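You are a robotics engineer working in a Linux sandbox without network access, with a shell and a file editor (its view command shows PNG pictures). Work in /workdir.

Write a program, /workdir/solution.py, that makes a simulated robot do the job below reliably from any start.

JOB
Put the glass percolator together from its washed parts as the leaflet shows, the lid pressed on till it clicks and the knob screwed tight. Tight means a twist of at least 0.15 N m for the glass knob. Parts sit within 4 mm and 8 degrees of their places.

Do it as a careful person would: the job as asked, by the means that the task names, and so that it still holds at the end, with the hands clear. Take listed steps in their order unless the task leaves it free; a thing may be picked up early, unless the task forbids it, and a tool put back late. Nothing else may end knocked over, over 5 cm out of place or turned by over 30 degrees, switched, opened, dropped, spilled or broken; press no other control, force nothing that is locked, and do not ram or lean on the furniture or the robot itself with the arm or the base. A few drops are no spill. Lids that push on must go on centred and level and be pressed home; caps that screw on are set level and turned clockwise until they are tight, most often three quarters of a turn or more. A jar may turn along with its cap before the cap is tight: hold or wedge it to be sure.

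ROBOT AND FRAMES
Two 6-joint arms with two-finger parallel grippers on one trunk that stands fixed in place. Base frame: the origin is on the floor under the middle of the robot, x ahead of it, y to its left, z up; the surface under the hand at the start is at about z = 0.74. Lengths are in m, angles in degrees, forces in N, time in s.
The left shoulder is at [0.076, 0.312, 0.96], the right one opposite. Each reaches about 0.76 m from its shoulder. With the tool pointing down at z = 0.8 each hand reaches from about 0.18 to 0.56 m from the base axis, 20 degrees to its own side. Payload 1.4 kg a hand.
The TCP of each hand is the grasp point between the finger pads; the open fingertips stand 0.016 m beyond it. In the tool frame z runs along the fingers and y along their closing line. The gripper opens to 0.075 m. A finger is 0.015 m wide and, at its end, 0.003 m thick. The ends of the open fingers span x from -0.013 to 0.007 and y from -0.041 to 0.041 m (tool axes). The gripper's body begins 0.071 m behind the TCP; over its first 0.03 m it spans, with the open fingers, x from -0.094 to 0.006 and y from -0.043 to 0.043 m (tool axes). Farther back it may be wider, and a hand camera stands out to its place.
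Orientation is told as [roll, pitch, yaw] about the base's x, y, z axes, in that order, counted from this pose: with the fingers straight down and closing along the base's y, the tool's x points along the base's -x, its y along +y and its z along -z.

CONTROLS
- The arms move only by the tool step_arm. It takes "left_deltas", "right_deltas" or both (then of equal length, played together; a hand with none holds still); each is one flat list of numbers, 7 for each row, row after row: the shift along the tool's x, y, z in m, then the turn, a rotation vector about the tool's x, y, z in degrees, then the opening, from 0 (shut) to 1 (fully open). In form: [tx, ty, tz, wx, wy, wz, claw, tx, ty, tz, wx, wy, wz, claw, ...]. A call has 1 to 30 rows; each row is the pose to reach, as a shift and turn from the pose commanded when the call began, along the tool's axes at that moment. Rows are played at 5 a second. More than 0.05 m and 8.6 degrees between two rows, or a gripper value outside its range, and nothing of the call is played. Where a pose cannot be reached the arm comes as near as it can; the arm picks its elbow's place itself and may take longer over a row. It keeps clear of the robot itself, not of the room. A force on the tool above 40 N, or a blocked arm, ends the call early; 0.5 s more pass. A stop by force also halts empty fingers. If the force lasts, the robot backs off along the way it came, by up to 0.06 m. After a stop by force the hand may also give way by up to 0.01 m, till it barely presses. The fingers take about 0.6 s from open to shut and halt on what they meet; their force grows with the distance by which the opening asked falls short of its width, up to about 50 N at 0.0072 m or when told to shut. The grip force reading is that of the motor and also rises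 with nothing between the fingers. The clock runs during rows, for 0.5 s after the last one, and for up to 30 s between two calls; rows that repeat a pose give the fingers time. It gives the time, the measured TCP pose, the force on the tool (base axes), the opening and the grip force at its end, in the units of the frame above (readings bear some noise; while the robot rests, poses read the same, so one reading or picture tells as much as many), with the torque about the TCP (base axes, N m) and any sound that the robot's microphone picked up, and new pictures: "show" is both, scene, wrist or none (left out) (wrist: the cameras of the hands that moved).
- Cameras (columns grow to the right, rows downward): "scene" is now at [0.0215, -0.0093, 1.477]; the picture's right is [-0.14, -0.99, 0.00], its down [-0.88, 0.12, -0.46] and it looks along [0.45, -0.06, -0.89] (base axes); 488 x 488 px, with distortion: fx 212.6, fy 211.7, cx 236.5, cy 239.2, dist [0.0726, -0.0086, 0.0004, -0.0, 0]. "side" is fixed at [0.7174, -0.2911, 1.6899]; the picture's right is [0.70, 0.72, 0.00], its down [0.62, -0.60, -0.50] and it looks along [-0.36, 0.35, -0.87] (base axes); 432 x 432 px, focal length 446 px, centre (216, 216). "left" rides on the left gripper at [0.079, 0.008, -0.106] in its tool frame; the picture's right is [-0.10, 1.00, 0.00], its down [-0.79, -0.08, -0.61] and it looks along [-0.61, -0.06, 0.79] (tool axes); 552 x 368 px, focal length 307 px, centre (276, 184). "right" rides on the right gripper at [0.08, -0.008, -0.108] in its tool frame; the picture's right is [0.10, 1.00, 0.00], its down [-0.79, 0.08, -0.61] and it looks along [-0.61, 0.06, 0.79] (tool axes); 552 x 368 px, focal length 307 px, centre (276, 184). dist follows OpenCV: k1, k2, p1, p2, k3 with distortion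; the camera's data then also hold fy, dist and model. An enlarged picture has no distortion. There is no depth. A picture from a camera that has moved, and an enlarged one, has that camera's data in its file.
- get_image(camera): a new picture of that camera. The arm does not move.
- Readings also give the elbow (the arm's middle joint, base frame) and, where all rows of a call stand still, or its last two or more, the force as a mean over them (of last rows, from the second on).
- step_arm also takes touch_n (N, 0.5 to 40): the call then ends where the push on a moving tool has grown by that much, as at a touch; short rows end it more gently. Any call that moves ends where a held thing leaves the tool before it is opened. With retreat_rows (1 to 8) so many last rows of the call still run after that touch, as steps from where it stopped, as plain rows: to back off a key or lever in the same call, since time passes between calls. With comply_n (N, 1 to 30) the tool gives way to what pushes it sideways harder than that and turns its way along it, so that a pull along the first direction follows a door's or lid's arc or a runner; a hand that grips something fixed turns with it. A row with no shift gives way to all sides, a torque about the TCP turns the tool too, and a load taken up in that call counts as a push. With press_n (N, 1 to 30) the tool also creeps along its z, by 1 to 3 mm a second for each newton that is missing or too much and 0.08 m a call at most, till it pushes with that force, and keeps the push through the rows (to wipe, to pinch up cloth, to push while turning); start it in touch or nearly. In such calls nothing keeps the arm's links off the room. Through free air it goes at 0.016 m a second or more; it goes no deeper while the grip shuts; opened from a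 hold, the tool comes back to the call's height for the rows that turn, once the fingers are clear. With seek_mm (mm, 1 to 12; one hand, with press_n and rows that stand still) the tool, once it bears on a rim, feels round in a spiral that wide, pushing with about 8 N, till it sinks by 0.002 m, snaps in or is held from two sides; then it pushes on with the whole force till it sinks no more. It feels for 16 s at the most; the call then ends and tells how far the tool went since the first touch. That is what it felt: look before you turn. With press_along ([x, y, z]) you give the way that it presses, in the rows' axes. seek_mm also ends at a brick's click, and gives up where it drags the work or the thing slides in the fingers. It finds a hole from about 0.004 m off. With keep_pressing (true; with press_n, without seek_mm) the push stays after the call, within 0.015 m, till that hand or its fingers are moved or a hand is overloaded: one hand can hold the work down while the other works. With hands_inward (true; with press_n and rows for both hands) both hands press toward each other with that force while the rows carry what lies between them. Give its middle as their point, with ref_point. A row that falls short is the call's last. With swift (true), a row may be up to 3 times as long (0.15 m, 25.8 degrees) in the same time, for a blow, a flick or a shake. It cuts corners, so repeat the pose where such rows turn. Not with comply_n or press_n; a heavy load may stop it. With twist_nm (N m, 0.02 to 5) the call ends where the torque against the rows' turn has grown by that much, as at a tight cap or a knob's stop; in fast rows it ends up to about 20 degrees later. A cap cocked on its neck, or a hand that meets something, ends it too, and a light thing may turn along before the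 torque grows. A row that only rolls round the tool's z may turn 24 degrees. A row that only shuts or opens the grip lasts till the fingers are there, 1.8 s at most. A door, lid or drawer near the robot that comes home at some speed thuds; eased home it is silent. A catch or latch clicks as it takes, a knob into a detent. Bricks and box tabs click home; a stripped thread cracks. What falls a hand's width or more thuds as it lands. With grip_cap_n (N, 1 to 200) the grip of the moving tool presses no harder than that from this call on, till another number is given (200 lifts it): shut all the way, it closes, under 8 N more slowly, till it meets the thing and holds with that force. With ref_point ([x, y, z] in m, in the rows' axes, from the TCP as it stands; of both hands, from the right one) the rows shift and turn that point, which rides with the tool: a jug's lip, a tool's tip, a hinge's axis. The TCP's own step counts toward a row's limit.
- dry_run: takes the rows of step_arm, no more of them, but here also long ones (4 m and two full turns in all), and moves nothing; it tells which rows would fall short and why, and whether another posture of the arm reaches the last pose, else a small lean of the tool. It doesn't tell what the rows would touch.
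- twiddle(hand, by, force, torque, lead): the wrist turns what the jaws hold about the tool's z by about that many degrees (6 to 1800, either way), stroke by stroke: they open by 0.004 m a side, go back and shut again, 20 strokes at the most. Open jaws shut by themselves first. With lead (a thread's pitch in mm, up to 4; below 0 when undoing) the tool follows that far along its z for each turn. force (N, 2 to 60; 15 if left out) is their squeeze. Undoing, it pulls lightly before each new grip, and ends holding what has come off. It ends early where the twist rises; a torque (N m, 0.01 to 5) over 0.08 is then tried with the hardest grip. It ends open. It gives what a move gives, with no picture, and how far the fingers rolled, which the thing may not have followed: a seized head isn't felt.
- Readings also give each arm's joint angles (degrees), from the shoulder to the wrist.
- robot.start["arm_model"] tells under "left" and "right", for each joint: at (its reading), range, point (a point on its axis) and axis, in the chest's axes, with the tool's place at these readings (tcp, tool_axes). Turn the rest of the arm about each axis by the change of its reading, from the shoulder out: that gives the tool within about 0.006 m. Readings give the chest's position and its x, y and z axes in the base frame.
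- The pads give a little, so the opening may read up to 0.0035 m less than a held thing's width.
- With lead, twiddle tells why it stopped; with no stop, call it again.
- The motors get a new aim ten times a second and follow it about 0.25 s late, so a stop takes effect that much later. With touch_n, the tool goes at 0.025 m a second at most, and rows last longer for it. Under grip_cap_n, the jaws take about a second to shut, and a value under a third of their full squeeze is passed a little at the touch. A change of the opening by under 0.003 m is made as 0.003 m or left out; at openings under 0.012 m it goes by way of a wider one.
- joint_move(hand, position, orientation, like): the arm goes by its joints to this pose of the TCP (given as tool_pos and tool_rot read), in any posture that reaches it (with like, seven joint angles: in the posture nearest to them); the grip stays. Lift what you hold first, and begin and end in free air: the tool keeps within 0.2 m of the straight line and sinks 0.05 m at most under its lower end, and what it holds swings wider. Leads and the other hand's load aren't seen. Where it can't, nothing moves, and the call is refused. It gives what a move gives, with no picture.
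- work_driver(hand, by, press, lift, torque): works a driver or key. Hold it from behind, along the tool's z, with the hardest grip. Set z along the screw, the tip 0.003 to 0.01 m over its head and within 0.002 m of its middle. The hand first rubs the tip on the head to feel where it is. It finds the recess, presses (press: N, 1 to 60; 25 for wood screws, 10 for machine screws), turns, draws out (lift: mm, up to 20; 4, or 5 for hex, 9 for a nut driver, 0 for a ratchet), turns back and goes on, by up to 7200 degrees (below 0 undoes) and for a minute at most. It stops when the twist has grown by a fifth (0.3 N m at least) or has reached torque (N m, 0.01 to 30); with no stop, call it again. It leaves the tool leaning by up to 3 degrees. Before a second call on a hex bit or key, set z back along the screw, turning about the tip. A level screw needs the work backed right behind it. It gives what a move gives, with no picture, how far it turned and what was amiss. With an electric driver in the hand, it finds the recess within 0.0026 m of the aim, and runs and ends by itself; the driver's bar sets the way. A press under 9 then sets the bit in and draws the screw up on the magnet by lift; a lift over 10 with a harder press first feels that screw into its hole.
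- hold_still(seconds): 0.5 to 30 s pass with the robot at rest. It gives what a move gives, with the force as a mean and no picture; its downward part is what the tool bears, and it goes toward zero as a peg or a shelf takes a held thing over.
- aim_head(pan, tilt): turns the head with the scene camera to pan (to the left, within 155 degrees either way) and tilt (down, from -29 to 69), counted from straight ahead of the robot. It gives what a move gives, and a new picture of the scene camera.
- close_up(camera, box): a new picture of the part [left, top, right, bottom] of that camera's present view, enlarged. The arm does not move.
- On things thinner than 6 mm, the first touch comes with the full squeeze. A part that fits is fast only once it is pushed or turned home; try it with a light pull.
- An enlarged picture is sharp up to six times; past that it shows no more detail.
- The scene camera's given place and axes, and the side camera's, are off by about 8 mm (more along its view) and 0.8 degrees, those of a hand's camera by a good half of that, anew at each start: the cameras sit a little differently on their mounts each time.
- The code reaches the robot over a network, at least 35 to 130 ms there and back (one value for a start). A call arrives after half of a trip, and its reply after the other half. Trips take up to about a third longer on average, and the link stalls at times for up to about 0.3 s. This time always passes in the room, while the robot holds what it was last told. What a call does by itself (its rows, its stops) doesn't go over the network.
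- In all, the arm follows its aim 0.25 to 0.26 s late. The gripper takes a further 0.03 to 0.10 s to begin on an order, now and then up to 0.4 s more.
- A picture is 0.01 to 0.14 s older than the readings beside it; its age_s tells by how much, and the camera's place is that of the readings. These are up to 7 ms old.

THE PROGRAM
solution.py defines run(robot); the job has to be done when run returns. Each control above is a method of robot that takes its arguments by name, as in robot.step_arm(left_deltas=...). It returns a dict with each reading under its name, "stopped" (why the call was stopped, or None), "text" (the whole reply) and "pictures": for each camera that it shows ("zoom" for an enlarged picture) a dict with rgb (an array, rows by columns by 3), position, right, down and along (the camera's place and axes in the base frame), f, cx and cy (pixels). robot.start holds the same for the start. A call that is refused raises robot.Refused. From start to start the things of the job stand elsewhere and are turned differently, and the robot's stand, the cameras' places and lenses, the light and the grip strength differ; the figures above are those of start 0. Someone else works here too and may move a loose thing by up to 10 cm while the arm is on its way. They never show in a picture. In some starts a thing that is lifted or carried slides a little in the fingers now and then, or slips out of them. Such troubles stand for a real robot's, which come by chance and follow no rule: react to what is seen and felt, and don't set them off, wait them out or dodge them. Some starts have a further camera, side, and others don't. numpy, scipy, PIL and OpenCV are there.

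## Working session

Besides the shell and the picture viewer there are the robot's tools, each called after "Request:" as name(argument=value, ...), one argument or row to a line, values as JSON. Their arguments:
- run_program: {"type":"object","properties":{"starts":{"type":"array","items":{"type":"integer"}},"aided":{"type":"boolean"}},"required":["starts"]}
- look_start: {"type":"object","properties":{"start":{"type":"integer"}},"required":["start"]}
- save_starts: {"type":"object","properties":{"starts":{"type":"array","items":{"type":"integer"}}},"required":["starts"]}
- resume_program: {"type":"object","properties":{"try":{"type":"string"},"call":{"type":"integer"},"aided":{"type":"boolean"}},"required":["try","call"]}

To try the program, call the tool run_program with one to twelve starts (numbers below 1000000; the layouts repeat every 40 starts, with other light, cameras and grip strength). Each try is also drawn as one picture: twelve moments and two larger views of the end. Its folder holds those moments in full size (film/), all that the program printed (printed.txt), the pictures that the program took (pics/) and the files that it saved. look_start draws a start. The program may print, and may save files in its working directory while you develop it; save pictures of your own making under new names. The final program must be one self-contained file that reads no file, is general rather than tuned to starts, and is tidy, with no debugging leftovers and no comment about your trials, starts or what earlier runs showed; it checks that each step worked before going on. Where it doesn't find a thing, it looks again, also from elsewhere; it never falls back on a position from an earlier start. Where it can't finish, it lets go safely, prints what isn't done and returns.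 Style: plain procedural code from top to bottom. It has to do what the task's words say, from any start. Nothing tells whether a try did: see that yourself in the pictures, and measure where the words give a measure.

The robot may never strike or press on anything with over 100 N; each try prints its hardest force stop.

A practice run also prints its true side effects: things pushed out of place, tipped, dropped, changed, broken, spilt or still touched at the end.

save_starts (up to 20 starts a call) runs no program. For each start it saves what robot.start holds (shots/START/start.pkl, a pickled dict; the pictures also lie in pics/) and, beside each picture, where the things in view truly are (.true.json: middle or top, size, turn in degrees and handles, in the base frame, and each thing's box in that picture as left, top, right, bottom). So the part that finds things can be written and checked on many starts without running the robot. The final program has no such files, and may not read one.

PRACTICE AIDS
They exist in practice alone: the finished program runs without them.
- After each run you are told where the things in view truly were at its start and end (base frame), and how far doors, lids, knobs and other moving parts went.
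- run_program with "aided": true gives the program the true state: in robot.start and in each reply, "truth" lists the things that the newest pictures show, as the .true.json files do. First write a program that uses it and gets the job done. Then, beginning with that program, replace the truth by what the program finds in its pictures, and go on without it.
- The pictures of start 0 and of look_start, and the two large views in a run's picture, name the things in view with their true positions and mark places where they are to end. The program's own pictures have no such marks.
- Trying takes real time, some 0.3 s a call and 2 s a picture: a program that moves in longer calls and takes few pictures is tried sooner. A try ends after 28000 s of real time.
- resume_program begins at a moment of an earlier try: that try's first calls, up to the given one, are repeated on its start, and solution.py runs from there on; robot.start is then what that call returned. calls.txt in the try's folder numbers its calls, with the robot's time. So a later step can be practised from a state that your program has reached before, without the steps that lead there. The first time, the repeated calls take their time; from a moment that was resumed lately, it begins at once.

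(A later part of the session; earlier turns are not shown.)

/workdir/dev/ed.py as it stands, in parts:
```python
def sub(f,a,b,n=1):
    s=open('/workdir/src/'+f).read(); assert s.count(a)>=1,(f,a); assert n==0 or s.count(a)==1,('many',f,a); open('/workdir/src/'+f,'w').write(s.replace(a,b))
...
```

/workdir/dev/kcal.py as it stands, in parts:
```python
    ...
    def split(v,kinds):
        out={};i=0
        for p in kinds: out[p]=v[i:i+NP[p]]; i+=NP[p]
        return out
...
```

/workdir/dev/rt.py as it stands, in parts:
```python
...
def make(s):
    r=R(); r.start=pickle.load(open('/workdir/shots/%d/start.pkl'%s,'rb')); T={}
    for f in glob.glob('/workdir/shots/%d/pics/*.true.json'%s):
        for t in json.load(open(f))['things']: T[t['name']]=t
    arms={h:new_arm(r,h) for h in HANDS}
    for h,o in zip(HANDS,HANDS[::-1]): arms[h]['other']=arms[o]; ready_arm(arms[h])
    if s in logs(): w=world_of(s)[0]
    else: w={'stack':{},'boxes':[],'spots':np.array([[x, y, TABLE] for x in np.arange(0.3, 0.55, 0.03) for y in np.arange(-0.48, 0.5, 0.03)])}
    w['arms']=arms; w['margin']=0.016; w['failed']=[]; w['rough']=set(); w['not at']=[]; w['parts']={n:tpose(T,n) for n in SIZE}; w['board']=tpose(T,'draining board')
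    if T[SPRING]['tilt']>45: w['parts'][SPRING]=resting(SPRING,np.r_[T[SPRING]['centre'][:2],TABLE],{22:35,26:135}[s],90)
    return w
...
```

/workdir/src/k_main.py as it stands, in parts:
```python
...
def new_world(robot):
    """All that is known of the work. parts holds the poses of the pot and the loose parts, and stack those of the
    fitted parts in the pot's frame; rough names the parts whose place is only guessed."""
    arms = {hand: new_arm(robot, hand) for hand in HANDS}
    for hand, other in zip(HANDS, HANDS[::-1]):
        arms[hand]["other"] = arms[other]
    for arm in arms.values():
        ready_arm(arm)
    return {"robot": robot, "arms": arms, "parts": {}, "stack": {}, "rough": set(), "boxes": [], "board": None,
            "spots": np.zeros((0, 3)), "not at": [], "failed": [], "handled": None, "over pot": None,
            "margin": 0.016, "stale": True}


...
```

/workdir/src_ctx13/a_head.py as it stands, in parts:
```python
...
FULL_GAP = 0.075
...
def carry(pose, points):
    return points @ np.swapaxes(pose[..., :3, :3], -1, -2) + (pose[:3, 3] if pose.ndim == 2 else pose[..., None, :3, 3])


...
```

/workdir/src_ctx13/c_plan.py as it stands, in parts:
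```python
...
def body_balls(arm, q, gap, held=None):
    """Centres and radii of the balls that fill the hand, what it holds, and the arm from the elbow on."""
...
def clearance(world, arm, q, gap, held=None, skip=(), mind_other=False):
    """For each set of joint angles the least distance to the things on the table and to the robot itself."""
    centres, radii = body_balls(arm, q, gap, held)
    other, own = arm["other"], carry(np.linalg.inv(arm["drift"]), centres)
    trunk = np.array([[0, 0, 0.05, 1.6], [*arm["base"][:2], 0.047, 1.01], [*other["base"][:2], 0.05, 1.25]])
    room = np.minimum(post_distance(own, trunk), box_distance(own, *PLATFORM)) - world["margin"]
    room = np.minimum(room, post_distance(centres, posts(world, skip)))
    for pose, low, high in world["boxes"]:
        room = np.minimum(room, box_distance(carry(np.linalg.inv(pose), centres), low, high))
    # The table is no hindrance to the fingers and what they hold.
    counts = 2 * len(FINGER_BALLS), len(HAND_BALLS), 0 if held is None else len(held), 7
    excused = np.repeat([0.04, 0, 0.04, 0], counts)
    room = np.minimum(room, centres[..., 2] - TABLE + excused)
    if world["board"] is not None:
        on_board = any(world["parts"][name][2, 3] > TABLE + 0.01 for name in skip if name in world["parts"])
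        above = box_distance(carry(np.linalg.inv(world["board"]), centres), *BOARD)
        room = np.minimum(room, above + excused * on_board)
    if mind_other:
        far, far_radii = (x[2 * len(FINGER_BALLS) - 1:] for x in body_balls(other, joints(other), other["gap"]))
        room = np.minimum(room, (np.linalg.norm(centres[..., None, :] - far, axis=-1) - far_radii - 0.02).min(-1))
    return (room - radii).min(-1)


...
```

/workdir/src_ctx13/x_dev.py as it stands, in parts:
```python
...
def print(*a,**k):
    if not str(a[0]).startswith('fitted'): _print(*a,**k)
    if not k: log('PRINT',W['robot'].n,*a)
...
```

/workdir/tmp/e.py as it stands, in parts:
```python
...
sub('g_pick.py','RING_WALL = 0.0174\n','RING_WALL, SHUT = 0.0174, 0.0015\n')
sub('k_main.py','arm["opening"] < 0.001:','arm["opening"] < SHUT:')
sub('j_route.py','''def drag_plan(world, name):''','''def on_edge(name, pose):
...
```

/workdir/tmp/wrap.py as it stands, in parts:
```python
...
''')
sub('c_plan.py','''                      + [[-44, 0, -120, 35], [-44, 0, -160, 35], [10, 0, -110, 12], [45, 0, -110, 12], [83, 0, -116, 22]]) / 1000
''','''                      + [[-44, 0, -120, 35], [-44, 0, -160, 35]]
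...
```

```bash
cd /workdir; cp -r src src_ctx14; cd dev; (python3 rt.py $(seq 0 13) > ../tmp/rt_a1.txt 2>&1 &  python3 rt.py $(seq 14 27) > ../tmp/rt_a2.txt 2>&1; wait)
python3 - <<'E'
from ed import *
sub('c_plan.py','''    other, own = arm["other"], carry(np.linalg.inv(arm["drift"]), centres)
''','''    # The robot keeps itself clear by what its motors read, and as if the fingers were always wide open.
    other, own = arm["other"], carry(np.linalg.inv(arm["drift"]), body_balls(arm, q, FULL_GAP, held)[0])
''')
sub('k_main.py','"margin": 0.016','"margin": 0.014')
E
sed -i "s/w\['margin'\]=0.016/w['margin']=0.014/" rt.py
(python3 rt.py $(seq 0 13) > ../tmp/rt_b1.txt 2>&1 &  python3 rt.py $(seq 14 27) > ../tmp/rt_b2.txt 2>&1; wait); cd ../tmp; cat rt_a1.txt rt_a2.txt | cut -c1-3,7- > rt_a.txt; cat rt_b1.txt rt_b2.txt | cut -c1-3,7- > rt_b.txt; python3 - <<'E'
import re
for a,b in zip(open('rt_a.txt'),open('rt_b.txt')):
    A=re.split(r' (?=\w\w\w:)',a.strip()); B=re.split(r' (?=\w\w\w:)',b.strip())
    d=[(x[:60],y[:60]) for x,y in zip(A[1:],B[1:]) if x!=y]
    if d: print(A[0],d)
E
```

```text
10  [('ste:l-10(3)>r-22(0)', 'ste:l10(4)>r-22(0)'), ('rin:l10(5)>l-22(0)', 'rin:l10(6)>l-22(0)')]
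14 [('rin:l-16(1)', 'rin:l-22(0)')]
15  [('ste:r-28(0)', 'ste:r-28(1)'), ('kno:l0(3)>r-22(0)', 'kno:r10(3)>r-22(0)')]
22  [('lid:r10(3)>r-22(0)', 'lid:r0(3)>r-22(0)')]
```

```bash
cd /workdir; python3 dev/final.py; cp solution.py tmp/final_v2.py
```

```text
unused top ['run']
2480 lines; over 130: 0 over 120: 0
```

Request:
run_program(
  starts=[34,35,36,37,38,39],
)

```text
start 34: the program ran to its end; ended at 1036 s after 653 calls; force stops 0; side effects: none; picture: runs/077_start34/film.png
truly, at the start (base frame, m): percolator pot middle [0.542, -0.198, 0.806], turned 85.0 degrees; pump stem middle [0.648, -0.195, 0.811], turned 14.0 degrees; basket spring middle [0.391, -0.141, 0.749], turned -144.0 degrees; brass collar middle [0.44, -0.061, 0.744], turned -175.0 degrees; coffee basket middle [0.403, -0.207, 0.758], turned 14.0 degrees; mesh filter middle [0.481, -0.536, 0.75], turned -48.0 degrees; spreader plate middle [0.581, 0.182, 0.748], turned 86.0 degrees; sealing ring middle [0.422, 0.054, 0.762], turned -82.0 degrees; pot lid middle [0.387, -0.318, 0.756], turned -83.0 degrees; glass knob middle [0.395, -0.507, 0.754], turned 140.0 degrees; draining board middle [0.415, 0.103, 0.75], turned -82.0 degrees
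truly, at the end (base frame, m): percolator pot middle [0.543, -0.199, 0.806], turned 83.0 degrees; pump stem middle [0.54, -0.212, 0.815], turned 41.0 degrees; basket spring middle [0.54, -0.212, 0.811], turned 114.0 degrees; brass collar middle [0.54, -0.212, 0.824], turned 145.0 degrees; coffee basket middle [0.54, -0.212, 0.847], turned 8.0 degrees; mesh filter middle [0.541, -0.212, 0.841], turned -27.0 degrees; spreader plate middle [0.541, -0.212, 0.872], turned 33.0 degrees; sealing ring middle [0.541, -0.212, 0.885], turned -121.0 degrees; pot lid middle [0.542, -0.212, 0.881], turned -94.0 degrees; glass knob middle [0.542, -0.212, 0.901], turned 146.0 degrees
fitted: the pump stem
fitted: the basket spring
fitted: the brass collar
fitted: the coffee basket
fitted: the mesh filter
fitted: the spreader plate
fitted: the pot lid
fitted: the sealing ring
fitted: the glass knob
The percolator is put together.

start 35: the program ran to its end; ended at 1049 s after 678 calls; force stops 0; side effects: none; picture: runs/077_start35/film.png
truly, at the start (base frame, m): percolator pot middle [0.357, -0.067, 0.806], turned -48.0 degrees; pump stem middle [0.219, 0.37, 0.811], turned -12.0 degrees; basket spring middle [0.437, 0.386, 0.749], turned -57.0 degrees; brass collar middle [0.491, 0.211, 0.744], turned -12.0 degrees; coffee basket middle [0.461, 0.142, 0.758], turned -36.0 degrees; mesh filter middle [0.251, -0.224, 0.75], turned 160.0 degrees; spreader plate middle [0.476, 0.353, 0.748], turned 65.0 degrees; sealing ring middle [0.276, 0.119, 0.762], turned -121.0 degrees; pot lid middle [0.254, -0.366, 0.756], turned -70.0 degrees; glass knob middle [0.476, -0.217, 0.754], turned 80.0 degrees; draining board middle [0.302, 0.162, 0.75], turned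 -121.0 degrees
truly, at the end (base frame, m): percolator pot middle [0.356, -0.067, 0.806], turned -49.0 degrees; pump stem middle [0.347, -0.057, 0.815], turned -39.0 degrees; basket spring middle [0.347, -0.057, 0.811], turned -123.0 degrees; brass collar middle [0.347, -0.057, 0.824], turned -121.0 degrees; coffee basket middle [0.347, -0.057, 0.847], turned -66.0 degrees; mesh filter middle [0.347, -0.057, 0.841], turned 173.0 degrees; spreader plate middle [0.347, -0.056, 0.872], turned -51.0 degrees; sealing ring middle [0.348, -0.058, 0.885], turned 117.0 degrees; pot lid middle [0.348, -0.058, 0.881], turned -128.0 degrees; glass knob middle [0.348, -0.058, 0.901], turned 88.0 degrees
fitted: the pump stem
basket spring: the basket spring is not where it was
fitted: the basket spring
fitted: the brass collar
fitted: the coffee basket
fitted: the mesh filter
spreader plate: the left arm stopped: stopped in row 9 (left hand): the held thing left the tool; the commanded pose is now the measured one
spreader plate: the left arm stopped: stopped in row 6 (left hand): the held thing left the tool; the commanded pose is now the measured one
fitted: the spreader plate
fitted: the pot lid
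fitted: the sealing ring
fitted: the glass knob
The percolator is put together.

start 36: the program ran to its end; ended at 1111 s after 692 calls; force stops 0; side effects: none; picture: runs/077_start36/film.png
truly, at the start (base frame, m): percolator pot middle [0.507, -0.181, 0.806], turned -37.0 degrees; pump stem middle [0.606, -0.003, 0.811], turned 105.0 degrees; basket spring middle [0.425, 0.12, 0.761], turned 32.0 degrees; brass collar middle [0.427, -0.042, 0.744], turned 67.0 degrees; coffee basket middle [0.334, -0.475, 0.758], turned -74.0 degrees; mesh filter middle [0.611, -0.355, 0.75], turned -138.0 degrees; spreader plate middle [0.503, 0.308, 0.748], turned -109.0 degrees; sealing ring middle [0.392, 0.082, 0.762], turned -94.0 degrees; pot lid middle [0.333, -0.227, 0.756], turned -71.0 degrees; glass knob middle [0.307, -0.374, 0.754], turned 61.0 degrees; draining board middle [0.396, 0.131, 0.75], turned -94.0 degrees
truly, at the end (base frame, m): percolator pot middle [0.505, -0.182, 0.806], turned -38.0 degrees; pump stem middle [0.494, -0.174, 0.815], turned 80.0 degrees; basket spring middle [0.493, -0.174, 0.811], turned -59.0 degrees; coffee basket middle [0.494, -0.175, 0.847], turned -30.0 degrees; mesh filter middle [0.493, -0.175, 0.841], turned -134.0 degrees; spreader plate middle [0.494, -0.174, 0.872], turned -164.0 degrees; sealing ring middle [0.494, -0.173, 0.885], turned -99.0 degrees; pot lid middle [0.495, -0.174, 0.881], turned -84.0 degrees; glass knob middle [0.495, -0.174, 0.901], turned 113.0 degrees
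fitted: the pump stem
fitted: the basket spring
fitted: the brass collar
fitted: the coffee basket
fitted: the mesh filter
fitted: the spreader plate
fitted: the pot lid
fitted: the sealing ring
fitted: the glass knob
The percolator is put together.

start 37: the program ran to its end; ended at 1176 s after 809 calls; force stops 0; side effects: none; picture: runs/077_start37/film.png
truly, at the start (base frame, m): percolator pot middle [0.472, 0.021, 0.806], turned 16.0 degrees; pump stem middle [0.525, 0.182, 0.811], turned -35.0 degrees; basket spring middle [0.314, 0.243, 0.761], turned 36.0 degrees; brass collar middle [0.314, -0.029, 0.744], turned 35.0 degrees; coffee basket middle [0.437, -0.236, 0.758], turned -158.0 degrees; mesh filter middle [0.511, -0.433, 0.75], turned -178.0 degrees; spreader plate middle [0.426, 0.322, 0.748], turned 124.0 degrees; sealing ring middle [0.321, 0.186, 0.762], turned -75.0 degrees; pot lid middle [0.307, -0.126, 0.756], turned 136.0 degrees; glass knob middle [0.331, -0.33, 0.754], turned 30.0 degrees; draining board middle [0.308, 0.234, 0.75], turned -75.0 degrees
truly, at the end (base frame, m): percolator pot middle [0.469, 0.021, 0.806], turned 12.0 degrees; pump stem middle [0.455, 0.018, 0.815], turned -79.0 degrees; basket spring middle [0.455, 0.019, 0.811], turned 94.0 degrees; brass collar middle [0.456, 0.018, 0.824], turned 100.0 degrees; coffee basket middle [0.456, 0.018, 0.847], turned -92.0 degrees; mesh filter middle [0.456, 0.018, 0.841], turned -129.0 degrees; spreader plate middle [0.456, 0.018, 0.872], turned 80.0 degrees; sealing ring middle [0.456, 0.019, 0.885], turned -80.0 degrees; pot lid middle [0.456, 0.018, 0.881], turned 148.0 degrees; glass knob middle [0.456, 0.018, 0.901], turned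 81.0 degrees; draining board middle [0.308, 0.234, 0.75], turned -75.0 degrees
fitted: the pump stem
fitted: the basket spring
brass collar: the brass collar does not go on
fitted: the brass collar
coffee basket: the right arm stopped: stopped in row 6 (right hand): the held thing left the tool; the commanded pose is now the measured one
fitted: the coffee basket
fitted: the mesh filter
fitted: the spreader plate
fitted: the pot lid
fitted: the sealing ring
fitted: the glass knob
The percolator is put together.

start 38: the program ran to its end; ended at 981 s after 639 calls; force stops 0; side effects: none; picture: runs/077_start38/film.png
truly, at the start (base frame, m): percolator pot middle [0.412, -0.099, 0.806], turned 11.0 degrees; pump stem middle [0.45, 0.05, 0.811], turned -35.0 degrees; basket spring middle [0.598, 0.138, 0.749], turned -91.0 degrees; brass collar middle [0.477, 0.346, 0.744], turned -56.0 degrees; coffee basket middle [0.381, -0.218, 0.758], turned 156.0 degrees; mesh filter middle [0.591, -0.084, 0.75], turned -25.0 degrees; spreader plate middle [0.295, 0.286, 0.748], turned 174.0 degrees; sealing ring middle [0.354, 0.066, 0.762], turned -71.0 degrees; pot lid middle [0.41, -0.35, 0.756], turned 160.0 degrees; glass knob middle [0.516, -0.375, 0.754], turned -120.0 degrees; draining board middle [0.337, 0.113, 0.75], turned -71.0 degrees
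truly, at the end (base frame, m): percolator pot middle [0.409, -0.102, 0.806], turned 9.0 degrees; pump stem middle [0.395, -0.104, 0.815], turned -46.0 degrees; basket spring middle [0.394, -0.104, 0.811], turned -156.0 degrees; brass collar middle [0.395, -0.104, 0.824], turned -145.0 degrees; coffee basket middle [0.395, -0.104, 0.847], turned -176.0 degrees; mesh filter middle [0.395, -0.104, 0.841], turned -34.0 degrees; spreader plate middle [0.395, -0.104, 0.872], turned -150.0 degrees; sealing ring middle [0.396, -0.104, 0.885], turned -63.0 degrees; pot lid middle [0.396, -0.104, 0.881], turned -174.0 degrees; glass knob middle [0.396, -0.104, 0.901], turned -95.0 degrees
fitted: the pump stem
fitted: the basket spring
fitted: the brass collar
fitted: the coffee basket
fitted: the mesh filter
spreader plate: the left arm stopped: stopped in row 6 (left hand): the held thing left the tool; the commanded pose is now the measured one
fitted: the spreader plate
fitted: the pot lid
fitted: the sealing ring
fitted: the glass knob
The percolator is put together.

start 39: the program ran to its end; ended at 1082 s after 693 calls; force stops 0; side effects: none; picture: runs/077_start39/film.png
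truly, at the start (base frame, m): percolator pot middle [0.366, 0.137, 0.806], turned 166.0 degrees; pump stem middle [0.605, 0.036, 0.811], turned -178.0 degrees; basket spring middle [0.576, 0.291, 0.749], turned 137.0 degrees; brass collar middle [0.542, -0.002, 0.744], turned 139.0 degrees; coffee basket middle [0.387, -0.147, 0.758], turned -37.0 degrees; mesh filter middle [0.565, -0.188, 0.75], turned -126.0 degrees; spreader plate middle [0.572, 0.162, 0.748], turned -26.0 degrees; sealing ring middle [0.443, 0.329, 0.762], turned -81.0 degrees; pot lid middle [0.323, -0.299, 0.756], turned 12.0 degrees; glass knob middle [0.514, -0.052, 0.754], turned 1.0 degrees; draining board middle [0.435, 0.378, 0.75], turned -81.0 degrees
truly, at the end (base frame, m): percolator pot middle [0.365, 0.137, 0.806], turned 163.0 degrees; pump stem middle [0.376, 0.133, 0.815], turned -169.0 degrees; basket spring middle [0.376, 0.132, 0.811], turned 108.0 degrees; brass collar middle [0.377, 0.133, 0.824], turned 141.0 degrees; coffee basket middle [0.376, 0.132, 0.847], turned -15.0 degrees; mesh filter middle [0.376, 0.132, 0.841], turned -90.0 degrees; spreader plate middle [0.376, 0.133, 0.872], turned -41.0 degrees; sealing ring middle [0.378, 0.133, 0.885], turned -129.0 degrees; pot lid middle [0.377, 0.133, 0.881], turned 6.0 degrees; glass knob middle [0.377, 0.133, 0.901], turned 3.0 degrees; draining board middle [0.435, 0.378, 0.75], turned -81.0 degrees
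fitted: the pump stem
fitted: the basket spring
fitted: the brass collar
fitted: the coffee basket
fitted: the mesh filter
fitted: the spreader plate
fitted: the pot lid
fitted: the sealing ring
fitted: the glass knob
The percolator is put together.
```

View /workdir/runs/077_start35/film.png

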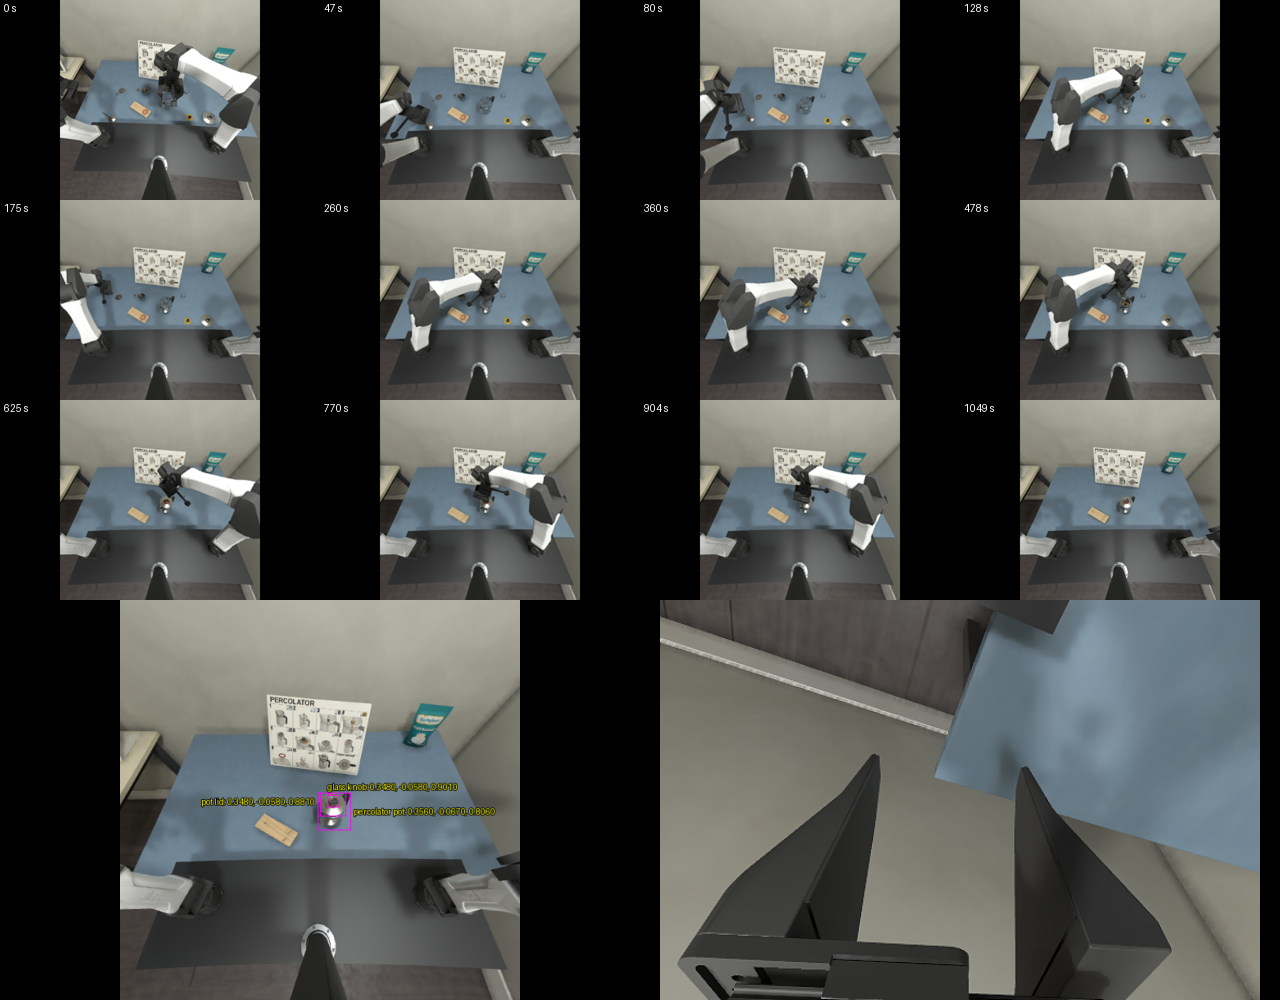

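```bash
cd /workdir; cat src/h_place.py src/i_knob.py
```

```text
# ---------------------------------------------------------------- setting a part in its place

STEM_TOP, NECK_TOP = 0.146, 0.157
# Heights above the table: of what the part has to go over, and of its underside when it is let go and when seated.
PLACE = {STEM: (0.132, 0.005, 0.004), SPRING: (STEM_TOP, 0.075, 0.062), COLLAR: (STEM_TOP, 0.083, 0.080),
         BASKET: (STEM_TOP, 0.092, 0.089), FILTER: (STEM_TOP, 0.098, 0.091), PLATE: (STEM_TOP, 0.127, 0.125),
         LID: (STEM_TOP, 0.127, 0.125), RING: (0.163, 0.161, 0.143), KNOB: (NECK_TOP, 0.1535, 0.147)}
# These have room at first, and have to be lined up only at this height:
# with the pot's floor, the basket's tube and the pot's rim.
NARROWS = {STEM: 0.03, FILTER: 0.125, LID: SIZE[POT][1]}
THREADED = (SPRING, COLLAR, BASKET, FILTER, PLATE)
HOVER, RING_BIAS, RING_FORK = 0.007, 0.001, 0.0315
# How the ring may catch on the lid's neck: its tilt, and how far it hangs out to its low side.
RING_SLANTS = (15, 0), (23, 0), (31, 0.002), (33, 0.008), (34, 0.0135)


def release_height(name, pitch):
    """How low the part can be brought before it is let go, without the fingers meeting the pot's rim."""
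    loose = PLACE[name][1]
    if name in (LID, RING, KNOB):
        return loose
    sections = np.array([FINGER_BODIES[0][4:], FINGER_WAIST, FINGER_BODIES[1][4:5] + FINGER_BODIES[1][6:]])
    corners = both_fingers(sections, GRIP[name][0] + 0.008)[0]
    edges = np.vstack([np.linspace(corners[0, 1], corners[1, 1]), np.linspace(corners[1, 1], corners[2, 1]),
                       np.linspace(corners[0, 3], corners[1, 3]), np.linspace(corners[1, 3], corners[2, 3])])
    points = carry(grip_pose(name, np.array([0, 0, loose]), 0, pitch), edges / 1000)
    return loose + max(0, 0.134 - points[np.hypot(*points[:, :2].T) > 0.04, 2].min())


def best_place(world, arm, name, pitch):
    """The best yaw to set the part into the pot with, and its cost."""
    pot = pot_axis(world)
    yaws = heading(pot - arm["base"]) + YAWS
    entry, loose = PLACE[name][0], release_height(name, pitch)
    goals = grip_pose(name, pot + UP * loose, yaws, pitch)
    cost = postures(world, arm, goals, UP * (entry + 0.025 - loose), GRIP[name][0] + 0.006, (POT, name))[1]
    return yaws[cost.argmin()], cost.min()


def stack_solids(world, names):
    """These parts as things that hide what is behind them, as far as they are in the pot. The spring hides nothing."""
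    poses = {POT: np.eye(4), **world["stack"]}
    return [(MODELS[name]["profile"], world["parts"][POT] @ pose) for name, pose in poses.items()
            if name in names and name != SPRING]


def held_solid(arm):
    if arm["held"] in (None, SPRING):
        return []
    return [(MODELS[arm["held"]]["profile"], tool_pose(arm) @ arm["grasp"])]


def see_pot(world, arm, aside):
    """Find the pot in the hand's camera by its rim, or by its lid once that is on."""
    known, lift = world["parts"][POT], UP * PLACE[LID][2]
    name = LID if LID in world["stack"] else POT
    solids = held_solid(arm) + stack_solids(world, (RING, KNOB))
    for window in (aside, aside + 0.012):
        seen, score, cov = look(arm, name, shifted(known, lift) if name == LID else known, window, solids)
        if score > GOOD[name]:
            break
    else:
        distrust(arm)
        raise Trouble("the pot is not where it was")
    lever = np.eye(6)
    if name == POT:
        lever[:3, 3:] = np.cross(np.eye(3), -lift)
        seen = seen @ upright(lift)
    if aside > 0.01:
        seen = learn(arm, seen, lever @ cov @ lever.T, known[:3, 3] + lift)
    world["parts"][POT] = frame(known[:3, :3], seen[:3, 3] - lift)


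def come_to_pot(world, arm, goals, gap=None):
    """Move to one of these tool poses, or near it, and find the pot from there."""
    top = pot_axis(world, SIZE[POT][1])
    rim = top + SIZE[POT][0] * level(np.arange(0, 360, 15))
    travel(world, arm, vantage(world, arm, goals, rim, unsure(arm, top) / 2, gap or arm["opening"]), gap)
    if arm["held"]:
        check_grip(arm)
    see_pot(world, arm, unsure(arm, top))


def see_stacked(world, arm, name, slack, above=0.0):
    """Measure how a part stands in the pot: in its seat, or up to so much above it.
    Gives the share of it that was found."""
    pot, m = world["parts"][POT], MODELS[name]
    pose = pot @ world["stack"][name]
    points = carry(pose, m["at"][m["at"][:, 2] > 0.1] if name == STEM else m["at"])
    pic = snap(arm, np.vstack([points, points + UP * above]), 0.006)
    pic["solids"] = stack_solids(world, set(SIZE) - {name}) + held_solid(arm)
    guesses = [pose] + [shifted(pose, pic["camera"][:3, :2] @ shift * project(pic, pose[:3, 3])[1] / pic["f"])
                        for _, shift in slide(m, pose, pic, 40)]
    guesses += [shifted(pose, UP * height) for height in np.arange(0.004, above, 0.004)]
    guesses = [each for guess in guesses for each in spun(guess, (0, 90, 180, 270) if name == SPRING else (0,))]
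    prior = pot @ upright(UP * PLACE[name][2]) if above == 0 else None
    pose, score, _ = max((fit(m, guess, [pic], slack, prior) for guess in guesses), key=lambda x: x[1])
    if score > 0.2:
        world["stack"][name] = np.linalg.inv(pot) @ pose
    return score


def see_stem(world, arm):
    return see_stacked(world, arm, STEM, (0.001, 0.001, 0.0004, 0.7, 0.7, 0.01))


def check_seat(world, arm, name, yaw, pitch):
    """See whether a part has slid down the stem to its seat. One that hangs above it is taken hold of, to be set anew.
    Gives whether it was to be seen."""
    seat, slack = PLACE[name][2], (0.0015, 0.0015, 0.004, 3, 3, 20 if name == SPRING else 0.01)
    score = see_stacked(world, arm, name, slack, STEM_TOP - seat + 0.004)
    pose = world["parts"][POT] @ world["stack"][name]
    hangs = world["stack"][name][2, 3] > max(seat + 0.004, release_height(name, pitch) - 0.003)
    if hangs and score > GOOD[name] + 0.1 * (name == SPRING):
        goal = grip_pose(name, pose[:3, 3], yaw, pitch)
        reach(arm, frame(goal[:3, :3], np.r_[goal[:2, 3], tool_pose(arm)[2, 3]]), gap=GRIP[name][0] + 0.008, pace=0.5)
        reach(arm, goal, pace=0.3, free=False)
        grip(arm, name, pose)
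        del world["stack"][name]
        raise Trouble("the %s hangs above its seat" % name)
    world["stack"][name] = upright(UP * seat)
    return score > GOOD[name]


def target(world, name, height):
    """The point at that height on the axis that the part has to follow, and the way of that axis."""
    guide = world["parts"][POT] @ (world["stack"][STEM] if name in THREADED else np.eye(4))
    return carry(guide, UP * (world["parts"][POT][2, 3] + height - guide[2, 3])), guide[:3, 2]


def hold_at(arm, at, axis, yaw):
    """The tool's pose that holds the part's underside at that point, along that axis."""
    if arm["held"] == RING:
        axis = turn(level(yaw) * np.radians(-4)) @ axis
    held = tool_pose(arm) @ arm["grasp"]
    rot = swing(held[:3, 2], axis) @ tool_pose(arm)[:3, :3]
    rot = turn(axis * np.radians((yaw - heading(rot[:, 1]) + 270) % 360 - 180)) @ rot
    return frame(rot, at - rot @ arm["grasp"][:3, 3])


def line_up(world, arm, name, yaw, entry):
    """Bring the part over its place, so that a turn of the shoulder alone will thread it on at that height."""
    enough = {STEM: 0.002, LID: 0.0008, KNOB: 0.0009}.get(name, 0.0006)
    reach(arm, hold_at(arm, *target(world, name, entry + HOVER), yaw), pace=0.5)
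    for _ in range(10):
        if name != STEM:
            # Deep in the pot, the stem is seen through glass, which bends its outline.
            check_grip(arm)
        see_pot(world, arm, 0.005)
        at, axis = target(world, name, entry)
        if name == RING:
            # Squeezed at its wall and seen at a slant, the ring looks nearer than it is.
            at = at - RING_BIAS * level(yaw)
        held = tool_pose(arm) @ arm["grasp"]
        step = way_to(arm, arm["grasp"][:3, 3], at, [0, 1, 3])
        miss = np.abs(step[[0, 3]] * [0.0075, 0.0043]).max()
        note("line", name, step=step[[0, 1, 3]], miss=miss * 1000, q=arm["q"])
        if held[2, 3] < at[2] + 0.002 or angle_between(held[:3, 2], axis) > (8 if name == RING else 3.5):
            rise(arm, 0.012, pace=0.5)
            reach(arm, hold_at(arm, *target(world, name, entry + HOVER), yaw), pace=0.3)
        elif miss < enough:
            return
        else:
            creep(arm, step * [1, 0, 1, 1, 1, 1], np.array([0.04, 9, 9, 0.09, 9, 9]))
    if miss > enough + 0.001:
        raise Trouble("the %s cannot be lined up" % name)


def height_of(world, arm):
    """How high the held part's underside is above the pot's."""
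    return (tool_pose(arm) @ arm["grasp"])[2, 3] - world["parts"][POT][2, 3]


def sink(world, arm, height):
    """Lower the held part to that height by the shoulder alone, pressing with a few newtons at most.
    Gives whether it got there."""
    start = arm["q"] + arm["sag"]
    name = arm["held"]
    step = way_to(arm, arm["grasp"][:3, 3], target(world, name, height)[0], [0, 1, 3])[1]
    shoulder = np.eye(6)[1]
    for lead in (0.7, 1.0, 1.3, 1.6):
        aims = [start + shoulder * (lead * arm["friction"][1] + share * step) for share in (0.3, 0.6, 0.8, 1, 1, 1)]
        send(arm, aims[0 if lead < 1 else 3:])
        if height_of(world, arm) < height + 0.002:
            break
    send(arm, [arm["q"] + arm["sag"]])
    return height_of(world, arm) < height + 0.003


def press_lid(arm):
    """Press the lid down, harder step by step, till it clicks."""
    middle = carry(arm["grasp"], UP * 0.025)
    for force in (6, 10, 14, 17, 20, 23, 26, 29):
        press(arm, middle, force)
        if "snap" in arm["heard"] or "click" in arm["heard"]:
            break
    press(arm, middle, 0)
    note("pressed", LID, force=force)
    if "snap" not in arm["heard"] and "click" not in arm["heard"]:
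        raise Trouble("the lid does not click")


def see_knob(world, arm):
    """How far the knob stands above its seat, or None where it does not stand level on the lid."""
    score = see_stacked(world, arm, KNOB, (0.001, 0.001, 0.004, 4, 4, 0.01), 0.01)
    knob, world["stack"][KNOB] = world["stack"][KNOB], upright(UP * PLACE[KNOB][2])
    return knob[2, 3] - PLACE[KNOB][2] if score > GOOD[KNOB] and angle_between(knob[:3, 2], UP) < 8 else None


def see_ring(world, arm):
    """Find the ring flat on the lid or caught aslant on its neck. Gives its pose from the pot's foot, along the
    base's axes, and the share of it that was found."""
    pot, m = pot_axis(world), MODELS[RING]
    pic = snap(arm, pot[None] + UP * 0.15, 0.036)
    pic["solids"] = stack_solids(world, set(SIZE) - {RING})
    flat = fit(m, upright(pot + UP * PLACE[RING][2]), [pic], (0.0015, 0.0015, 0.0008, 1.5, 1.5, 0.01))
    guesses = [frame(turn(level(way + 90) * np.radians(tilt)), pot + UP * 0.1517 + aside * level(way))
               for way in range(0, 360, 20) for tilt, aside in RING_SLANTS]
    caught = max([fit(m, guess, [pic], (0.002, 0.002, 0.004, 6, 6, 0.01)) for guess in guesses]
                 + [locate(m, guesses, pic, 0.006, 0, 12)], key=lambda x: x[1])
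    note("ring", RING, flat=flat[1], caught=caught[1], at=(caught[0][:3, 3] - pot) * 1000, tilt_=np.degrees(caught[0][:2, 2]))
    pose, score, _ = flat if flat[1] > caught[1] - 0.05 else caught
    return shifted(pose, -pot), score


def turn_across(world, arm, way, gap):
    """Turn the hand above the lid so that its fingers close along that way, as nearly as they can.
    Gives the tool's turn."""
    pot = pot_axis(world)
    yaws, pitches = heading(pot - arm["base"]) + YAWS, PLACE_PITCHES[:, None]
    rots = attitude(yaws, pitches)
    q, cost = postures(world, arm, frame(rots, pot + UP * 0.18 - rots @ TIP), UP * -0.035, gap, (POT,))
    cost += 8 * (level(yaws) @ way) ** 2 + slant_cost(pitches)
    if cost.min() == np.inf:
        raise Trouble("the hand has no room above the lid")
    best = np.unravel_index(cost.argmin(), cost.shape)
    travel(world, arm, q[best], gap)
    see_pot(world, arm, 0.008)
    return rots[best]


def push_ring(world, arm, high):
    """Push the ring down the neck with a fingertip on either side of it, beginning on its highest point."""
    out = unit(high * [1, 1, 0])
    rot = turn_across(world, arm, out, RING_FORK)
    pot = pot_axis(world)
    start = pot + out * min(high @ out - RING_WALL + 0.001, 0) + UP * (max(high[2], NECK_TOP) + 0.004)
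    reach(arm, frame(rot, start - rot @ TIP), pace=0.5)
    see_pot(world, arm, 0.004)
    start, pot = start + pot_axis(world) - pot, pot_axis(world)
    settle(arm, TIP, start, 0.0007, 0.003)
    if np.hypot(*(start - pot)[:2]) > 0.001:
        reach(arm, frame(rot, pot + UP * (NECK_TOP + 0.001) - rot @ TIP), pace=0.3, free=False)
        settle(arm, TIP, pot + UP * (NECK_TOP + 0.001), 0.0007, 0.003)
    note("fork", RING, off=1000 * (carry(tool_pose(arm), TIP) - pot), askew=np.degrees(np.arccos(abs(rot[:, 1] @ out))))
    reach(arm, frame(rot, pot + UP * 0.146 - rot @ TIP), pace=0.3, free=False)
    note("forked", RING, off=1000 * (carry(tool_pose(arm), TIP) - pot))
    rise(arm, 0.025, pace=0.5)


def take_ring(world, arm, ring, high):
    """Take the ring by the highest point of its wall."""
    rot = turn_across(world, arm, unit(ring[:3, 2] * [1, 1, 0]), wide_gap(RING))
    pot = pot_axis(world)
    at = pot + np.r_[high[:2], max(high[2] - 0.006, NECK_TOP + 0.001)]
    for height in (0.01, 0):
        reach(arm, frame(rot, at + UP * height - rot @ TIP), pace=0.3)
        settle(arm, TIP, at + UP * height, 0.001, 0.001 + height)
    set_gap(arm, 0, grip_cap_n=GRIP[RING][2])
    arm["held"], arm["grasp"] = RING, np.linalg.inv(tool_pose(arm)) @ shifted(ring, pot)


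def seat_ring(world, arm, yaw, pitch):
    """See to it that the ring lies flat on the lid. Gives whether it is on the lid at all."""
    for _ in range(6):
        for aside in (0, 35, -35):
            rot = attitude(yaw + aside, pitch)
            travel(world, arm, inverse(arm, frame(rot, pot_axis(world, 0.19) - rot @ TIP))[0], 0.05)
            see_pot(world, arm, 0.005)
            ring, score = see_ring(world, arm)
            if score > 0.4:
                break
        else:
            return False
        if ring[2, 3] < PLACE[RING][2] + 0.002:
            return True
        high = carry(ring, UP * SIZE[RING][1]) + RING_WALL * unit(UP - ring[:3, 2] * ring[2, 2] + 1e-9)
        if np.hypot(*ring[:2, 3]) > 0.005:
            take_ring(world, arm, ring, high)
            raise Trouble("the ring hangs beside the lid's neck")
        push_ring(world, arm, high)
    raise Trouble("the ring does not go down")


def held_pitch(arm):
    """The hand's pitch when the part that it holds is upright."""
    return np.degrees(np.arctan2(arm["grasp"][0, 2], -arm["grasp"][2, 2]))


def viewpoint(world, arm, name):
    """The yaw and pitch at which this hand works best on the part in the pot."""
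    places = [best_place(world, arm, name, pitch) for pitch in PLACE_PITCHES]
    k = (np.array(places)[:, 1] + slant_cost(PLACE_PITCHES)).argmin()
    return places[k][0], PLACE_PITCHES[k]


def in_place(world, arm, name):
    """See with the hand, which is above the pot, whether the part is where it belongs."""
    if name == STEM:
        return see_stem(world, arm) > 0.25
    if name == KNOB:
        return see_knob(world, arm) is not None
    yaw, pitch = viewpoint(world, arm, name)
    return seat_ring(world, arm, yaw, pitch) if name == RING else check_seat(world, arm, name, yaw, pitch)


def place(world, arm, name):
    """Set the held part in its place and let it go."""
    world["over pot"], pitch = name, held_pitch(arm)
    yaw = best_place(world, arm, name, pitch)[0]
    entry, loose, seat = PLACE[name][0], release_height(name, pitch), PLACE[name][2]
    aside = level(yaw + 90) * (SIZE[name][0] + 0.015) * (1 if arm["hand"] == "left" else -1)
    above = pot_axis(world, entry + 0.025)
    come_to_pot(world, arm, [hold_at(arm, above + side * aside, UP, yaw) for side in (1, -1, 0)])
    if name in THREADED:
        see_stem(world, arm)
    above = target(world, name, entry + 0.02)
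    reach(arm, hold_at(arm, *above, yaw), pace=0.7)
    if name in NARROWS:
        check_grip(arm)
        settle(arm, arm["grasp"][:3, 3], above[0], 0.0015, 0.01)
        entry = NARROWS[name]
    if name == RING:
        # The finger inside the ring comes down on the lid's neck.
        fingertip = carry(tool_pose(arm), FINGER_OUTLINE / 1000)[:, 2].min()
        loose = NECK_TOP + max((tool_pose(arm) @ arm["grasp"])[2, 3] - fingertip, -0.001)
        entry = loose + 0.001
    line_up(world, arm, name, yaw, entry)
    arm["heard"] = ""
    entered = sink(world, arm, max(entry - 0.006, loose))
    note("entered", name, ok=entered)
    if entered and loose < entry - 0.006:
        reach(arm, hold_at(arm, *target(world, name, loose), yaw), pace=0.3, free=False)
    note("lowered", name)
    if not entered or height_of(world, arm) > loose + 0.015:
        raise Trouble("the %s does not go on" % name)
    if name == LID:
        press_lid(arm)
    let_go(arm, GRIP[name][0] + 0.008)
    world["stack"][name] = upright(UP * seat)
    rise(arm, 0.03 + max(STEM_TOP - loose - GRIP[name][1], 0), pace=0.5)
    note("released", name)
    see_pot(world, arm, 0.004)
    if name in THREADED:
        see_stem(world, arm)
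        check_seat(world, arm, name, yaw, pitch)
    elif name != LID and not in_place(world, arm, name):
        del world["stack"][name]
        raise Trouble("the %s is not in its place" % name)


# ---------------------------------------------------------------- screwing the knob tight

TIGHT, MOST_TURN = 0.15, 1700
LIGHT_PRESS, HARD_PRESS = 16, 27


def twist(arm, by, force):
    """Turn the held knob clockwise about the vertical while pressing on it. Gives the torque that this took."""
    start, middle = tool_pose(arm), carry(arm["grasp"], UP * 0.01)
    centre = carry(start, middle)
    turns = turn(np.outer(np.radians(np.linspace(0, by, 4)[1:]), -UP))
    shove(arm, frame(turns, centre - turns @ centre) @ start, middle, force)
    now, reply = tool_pose(arm), arm["reply"]
    lever = now[:3, 3] - carry(now, middle)
    return (reply[arm["hand"] + "_torque"] + np.cross(lever, reply.get(arm["hand"] + "_mean force", arm["force"])))[2]


def grip_knob(world, arm, yaw, pitch):
    """Turn the open hand round the knob to that yaw and grip it."""
    height = PLACE[KNOB][1] - 0.002
    now = heading(tool_pose(arm)[:3, 1]) - 90
    yaws = np.linspace(yaw + (now - yaw + 180) % 360 - 180, yaw, 8)
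    poses = grip_pose(KNOB, pot_axis(world, height + 0.003), yaws, pitch)
    glide(arm, inverse(arm, poses, joints(arm), 1.0)[0], pace=0.8)
    see_pot(world, arm, 0.006)
    at = pot_axis(world, height)
    settle(arm, PAD, carry(grip_pose(KNOB, at, yaw, pitch), PAD), 0.001, 0.0012)
    set_gap(arm, 0, grip_cap_n=200)
    send(arm, [arm["aim"]] * 2)
    if arm["opening"] < GRIP[KNOB][0] - 0.007:
        raise Trouble("the knob is not in the fingers")
    arm["grasp"] = np.linalg.inv(tool_pose(arm)) @ upright(at)


def best_stroke(world):
    """The arm and pitch that turn the knob best, and the yaws between which they can.
    An arm that has begun goes on, since only it knows what the loose knob feels like."""
    at, strokes = pot_axis(world, PLACE[KNOB][1]), []
    for arm in [arm for arm in world["arms"].values() if len(arm["idle"]) > 4] or world["arms"].values():
        yaws = heading(at - arm["base"]) + YAWS
        for pitch in (-10, -16, -22, -28, -34):
            cost = postures(world, arm, grip_pose(KNOB, at, yaws, pitch), UP * 0.02, wide_gap(KNOB), (POT, KNOB))[1]
            cost += retry_cost(world, arm, yaws, pitch)
            strokes += [(cost[k:k + steps + 1].max() + 6 / steps - pitch / 20, arm, pitch, yaws[k + steps], yaws[k])
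                        for steps in (8, 6, 4, 2) for k in range(len(yaws) - steps)]
    best = min(strokes, key=lambda x: x[0])
    if best[0] == np.inf:
        raise Trouble("the hand has no room to turn the knob")
    return best[1:]


def stroke(arm, by, idle, stiff):
    """Turn the knob by up to so much, step by step, and note the torque of each step as idle or as stiff.
    While the knob is stiff it is pressed hard, so that lid and pot stay put. Gives True once it is tight."""
    force = 0
    while by > 0:
        want, step = (HARD_PRESS, 6.0) if stiff else (LIGHT_PRESS, 12.0)
        if force != want:
            force = want
            press(arm, PAD, force)
        torque = twist(arm, step, force)
        extra = torque - np.median(idle) if len(idle) > 4 else 0.0
        note("twist", KNOB, by=by, torque=torque, extra=extra, force=force)
        by -= step
        if extra > 0.08:
            stiff.append(extra)
        else:
            idle.append(torque)
            stiff.clear()
        if len(stiff) > 3 and np.mean(stiff[-3:]) > TIGHT + 0.05:
            return True
        if len(stiff) > 9 and np.mean(np.sort(stiff)[-4:]) > TIGHT:
            return True
    return False


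def screw_knob(world):
    """Run the knob down stroke by stroke till it is tight."""
    arm, pitch, first, last = best_stroke(world)
    note("stroke", KNOB, left=arm["hand"] == "left", pitch=pitch, first=first, last=last)
    world["failed"].append((arm["hand"], (first + last) / 2, pitch))
    park(world, arm["other"])
    at = pot_axis(world, PLACE[KNOB][1])
    come_to_pot(world, arm, [grip_pose(KNOB, at + UP * 0.035, (first + last) / 2, pitch)], wide_gap(KNOB))
    for height in (0.035, 0.004):
        reach(arm, grip_pose(KNOB, pot_axis(world, PLACE[KNOB][1] + height), (first + last) / 2, pitch), pace=0.5)
    idle, stiff, tight = arm["idle"], arm["stiff"], False
    for _ in range(int(MOST_TURN / (first - last))):
        grip_knob(world, arm, first, pitch)
        tight = stroke(arm, first - last, idle, stiff)
        press(arm, PAD, 0)
        set_gap(arm, wide_gap(KNOB))
        if tight or len(stiff) > 30:
            break
    rise(arm, 0.035, pace=0.5)
    if not tight:
        raise Trouble("the knob does not get tight")
    see_pot(world, arm, 0.006)
    above = see_knob(world, arm)
    note("tight", KNOB)
    if above is not None and above > 0.002:
        stiff.clear()
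        raise Trouble("the knob is stiff before it is down")
```

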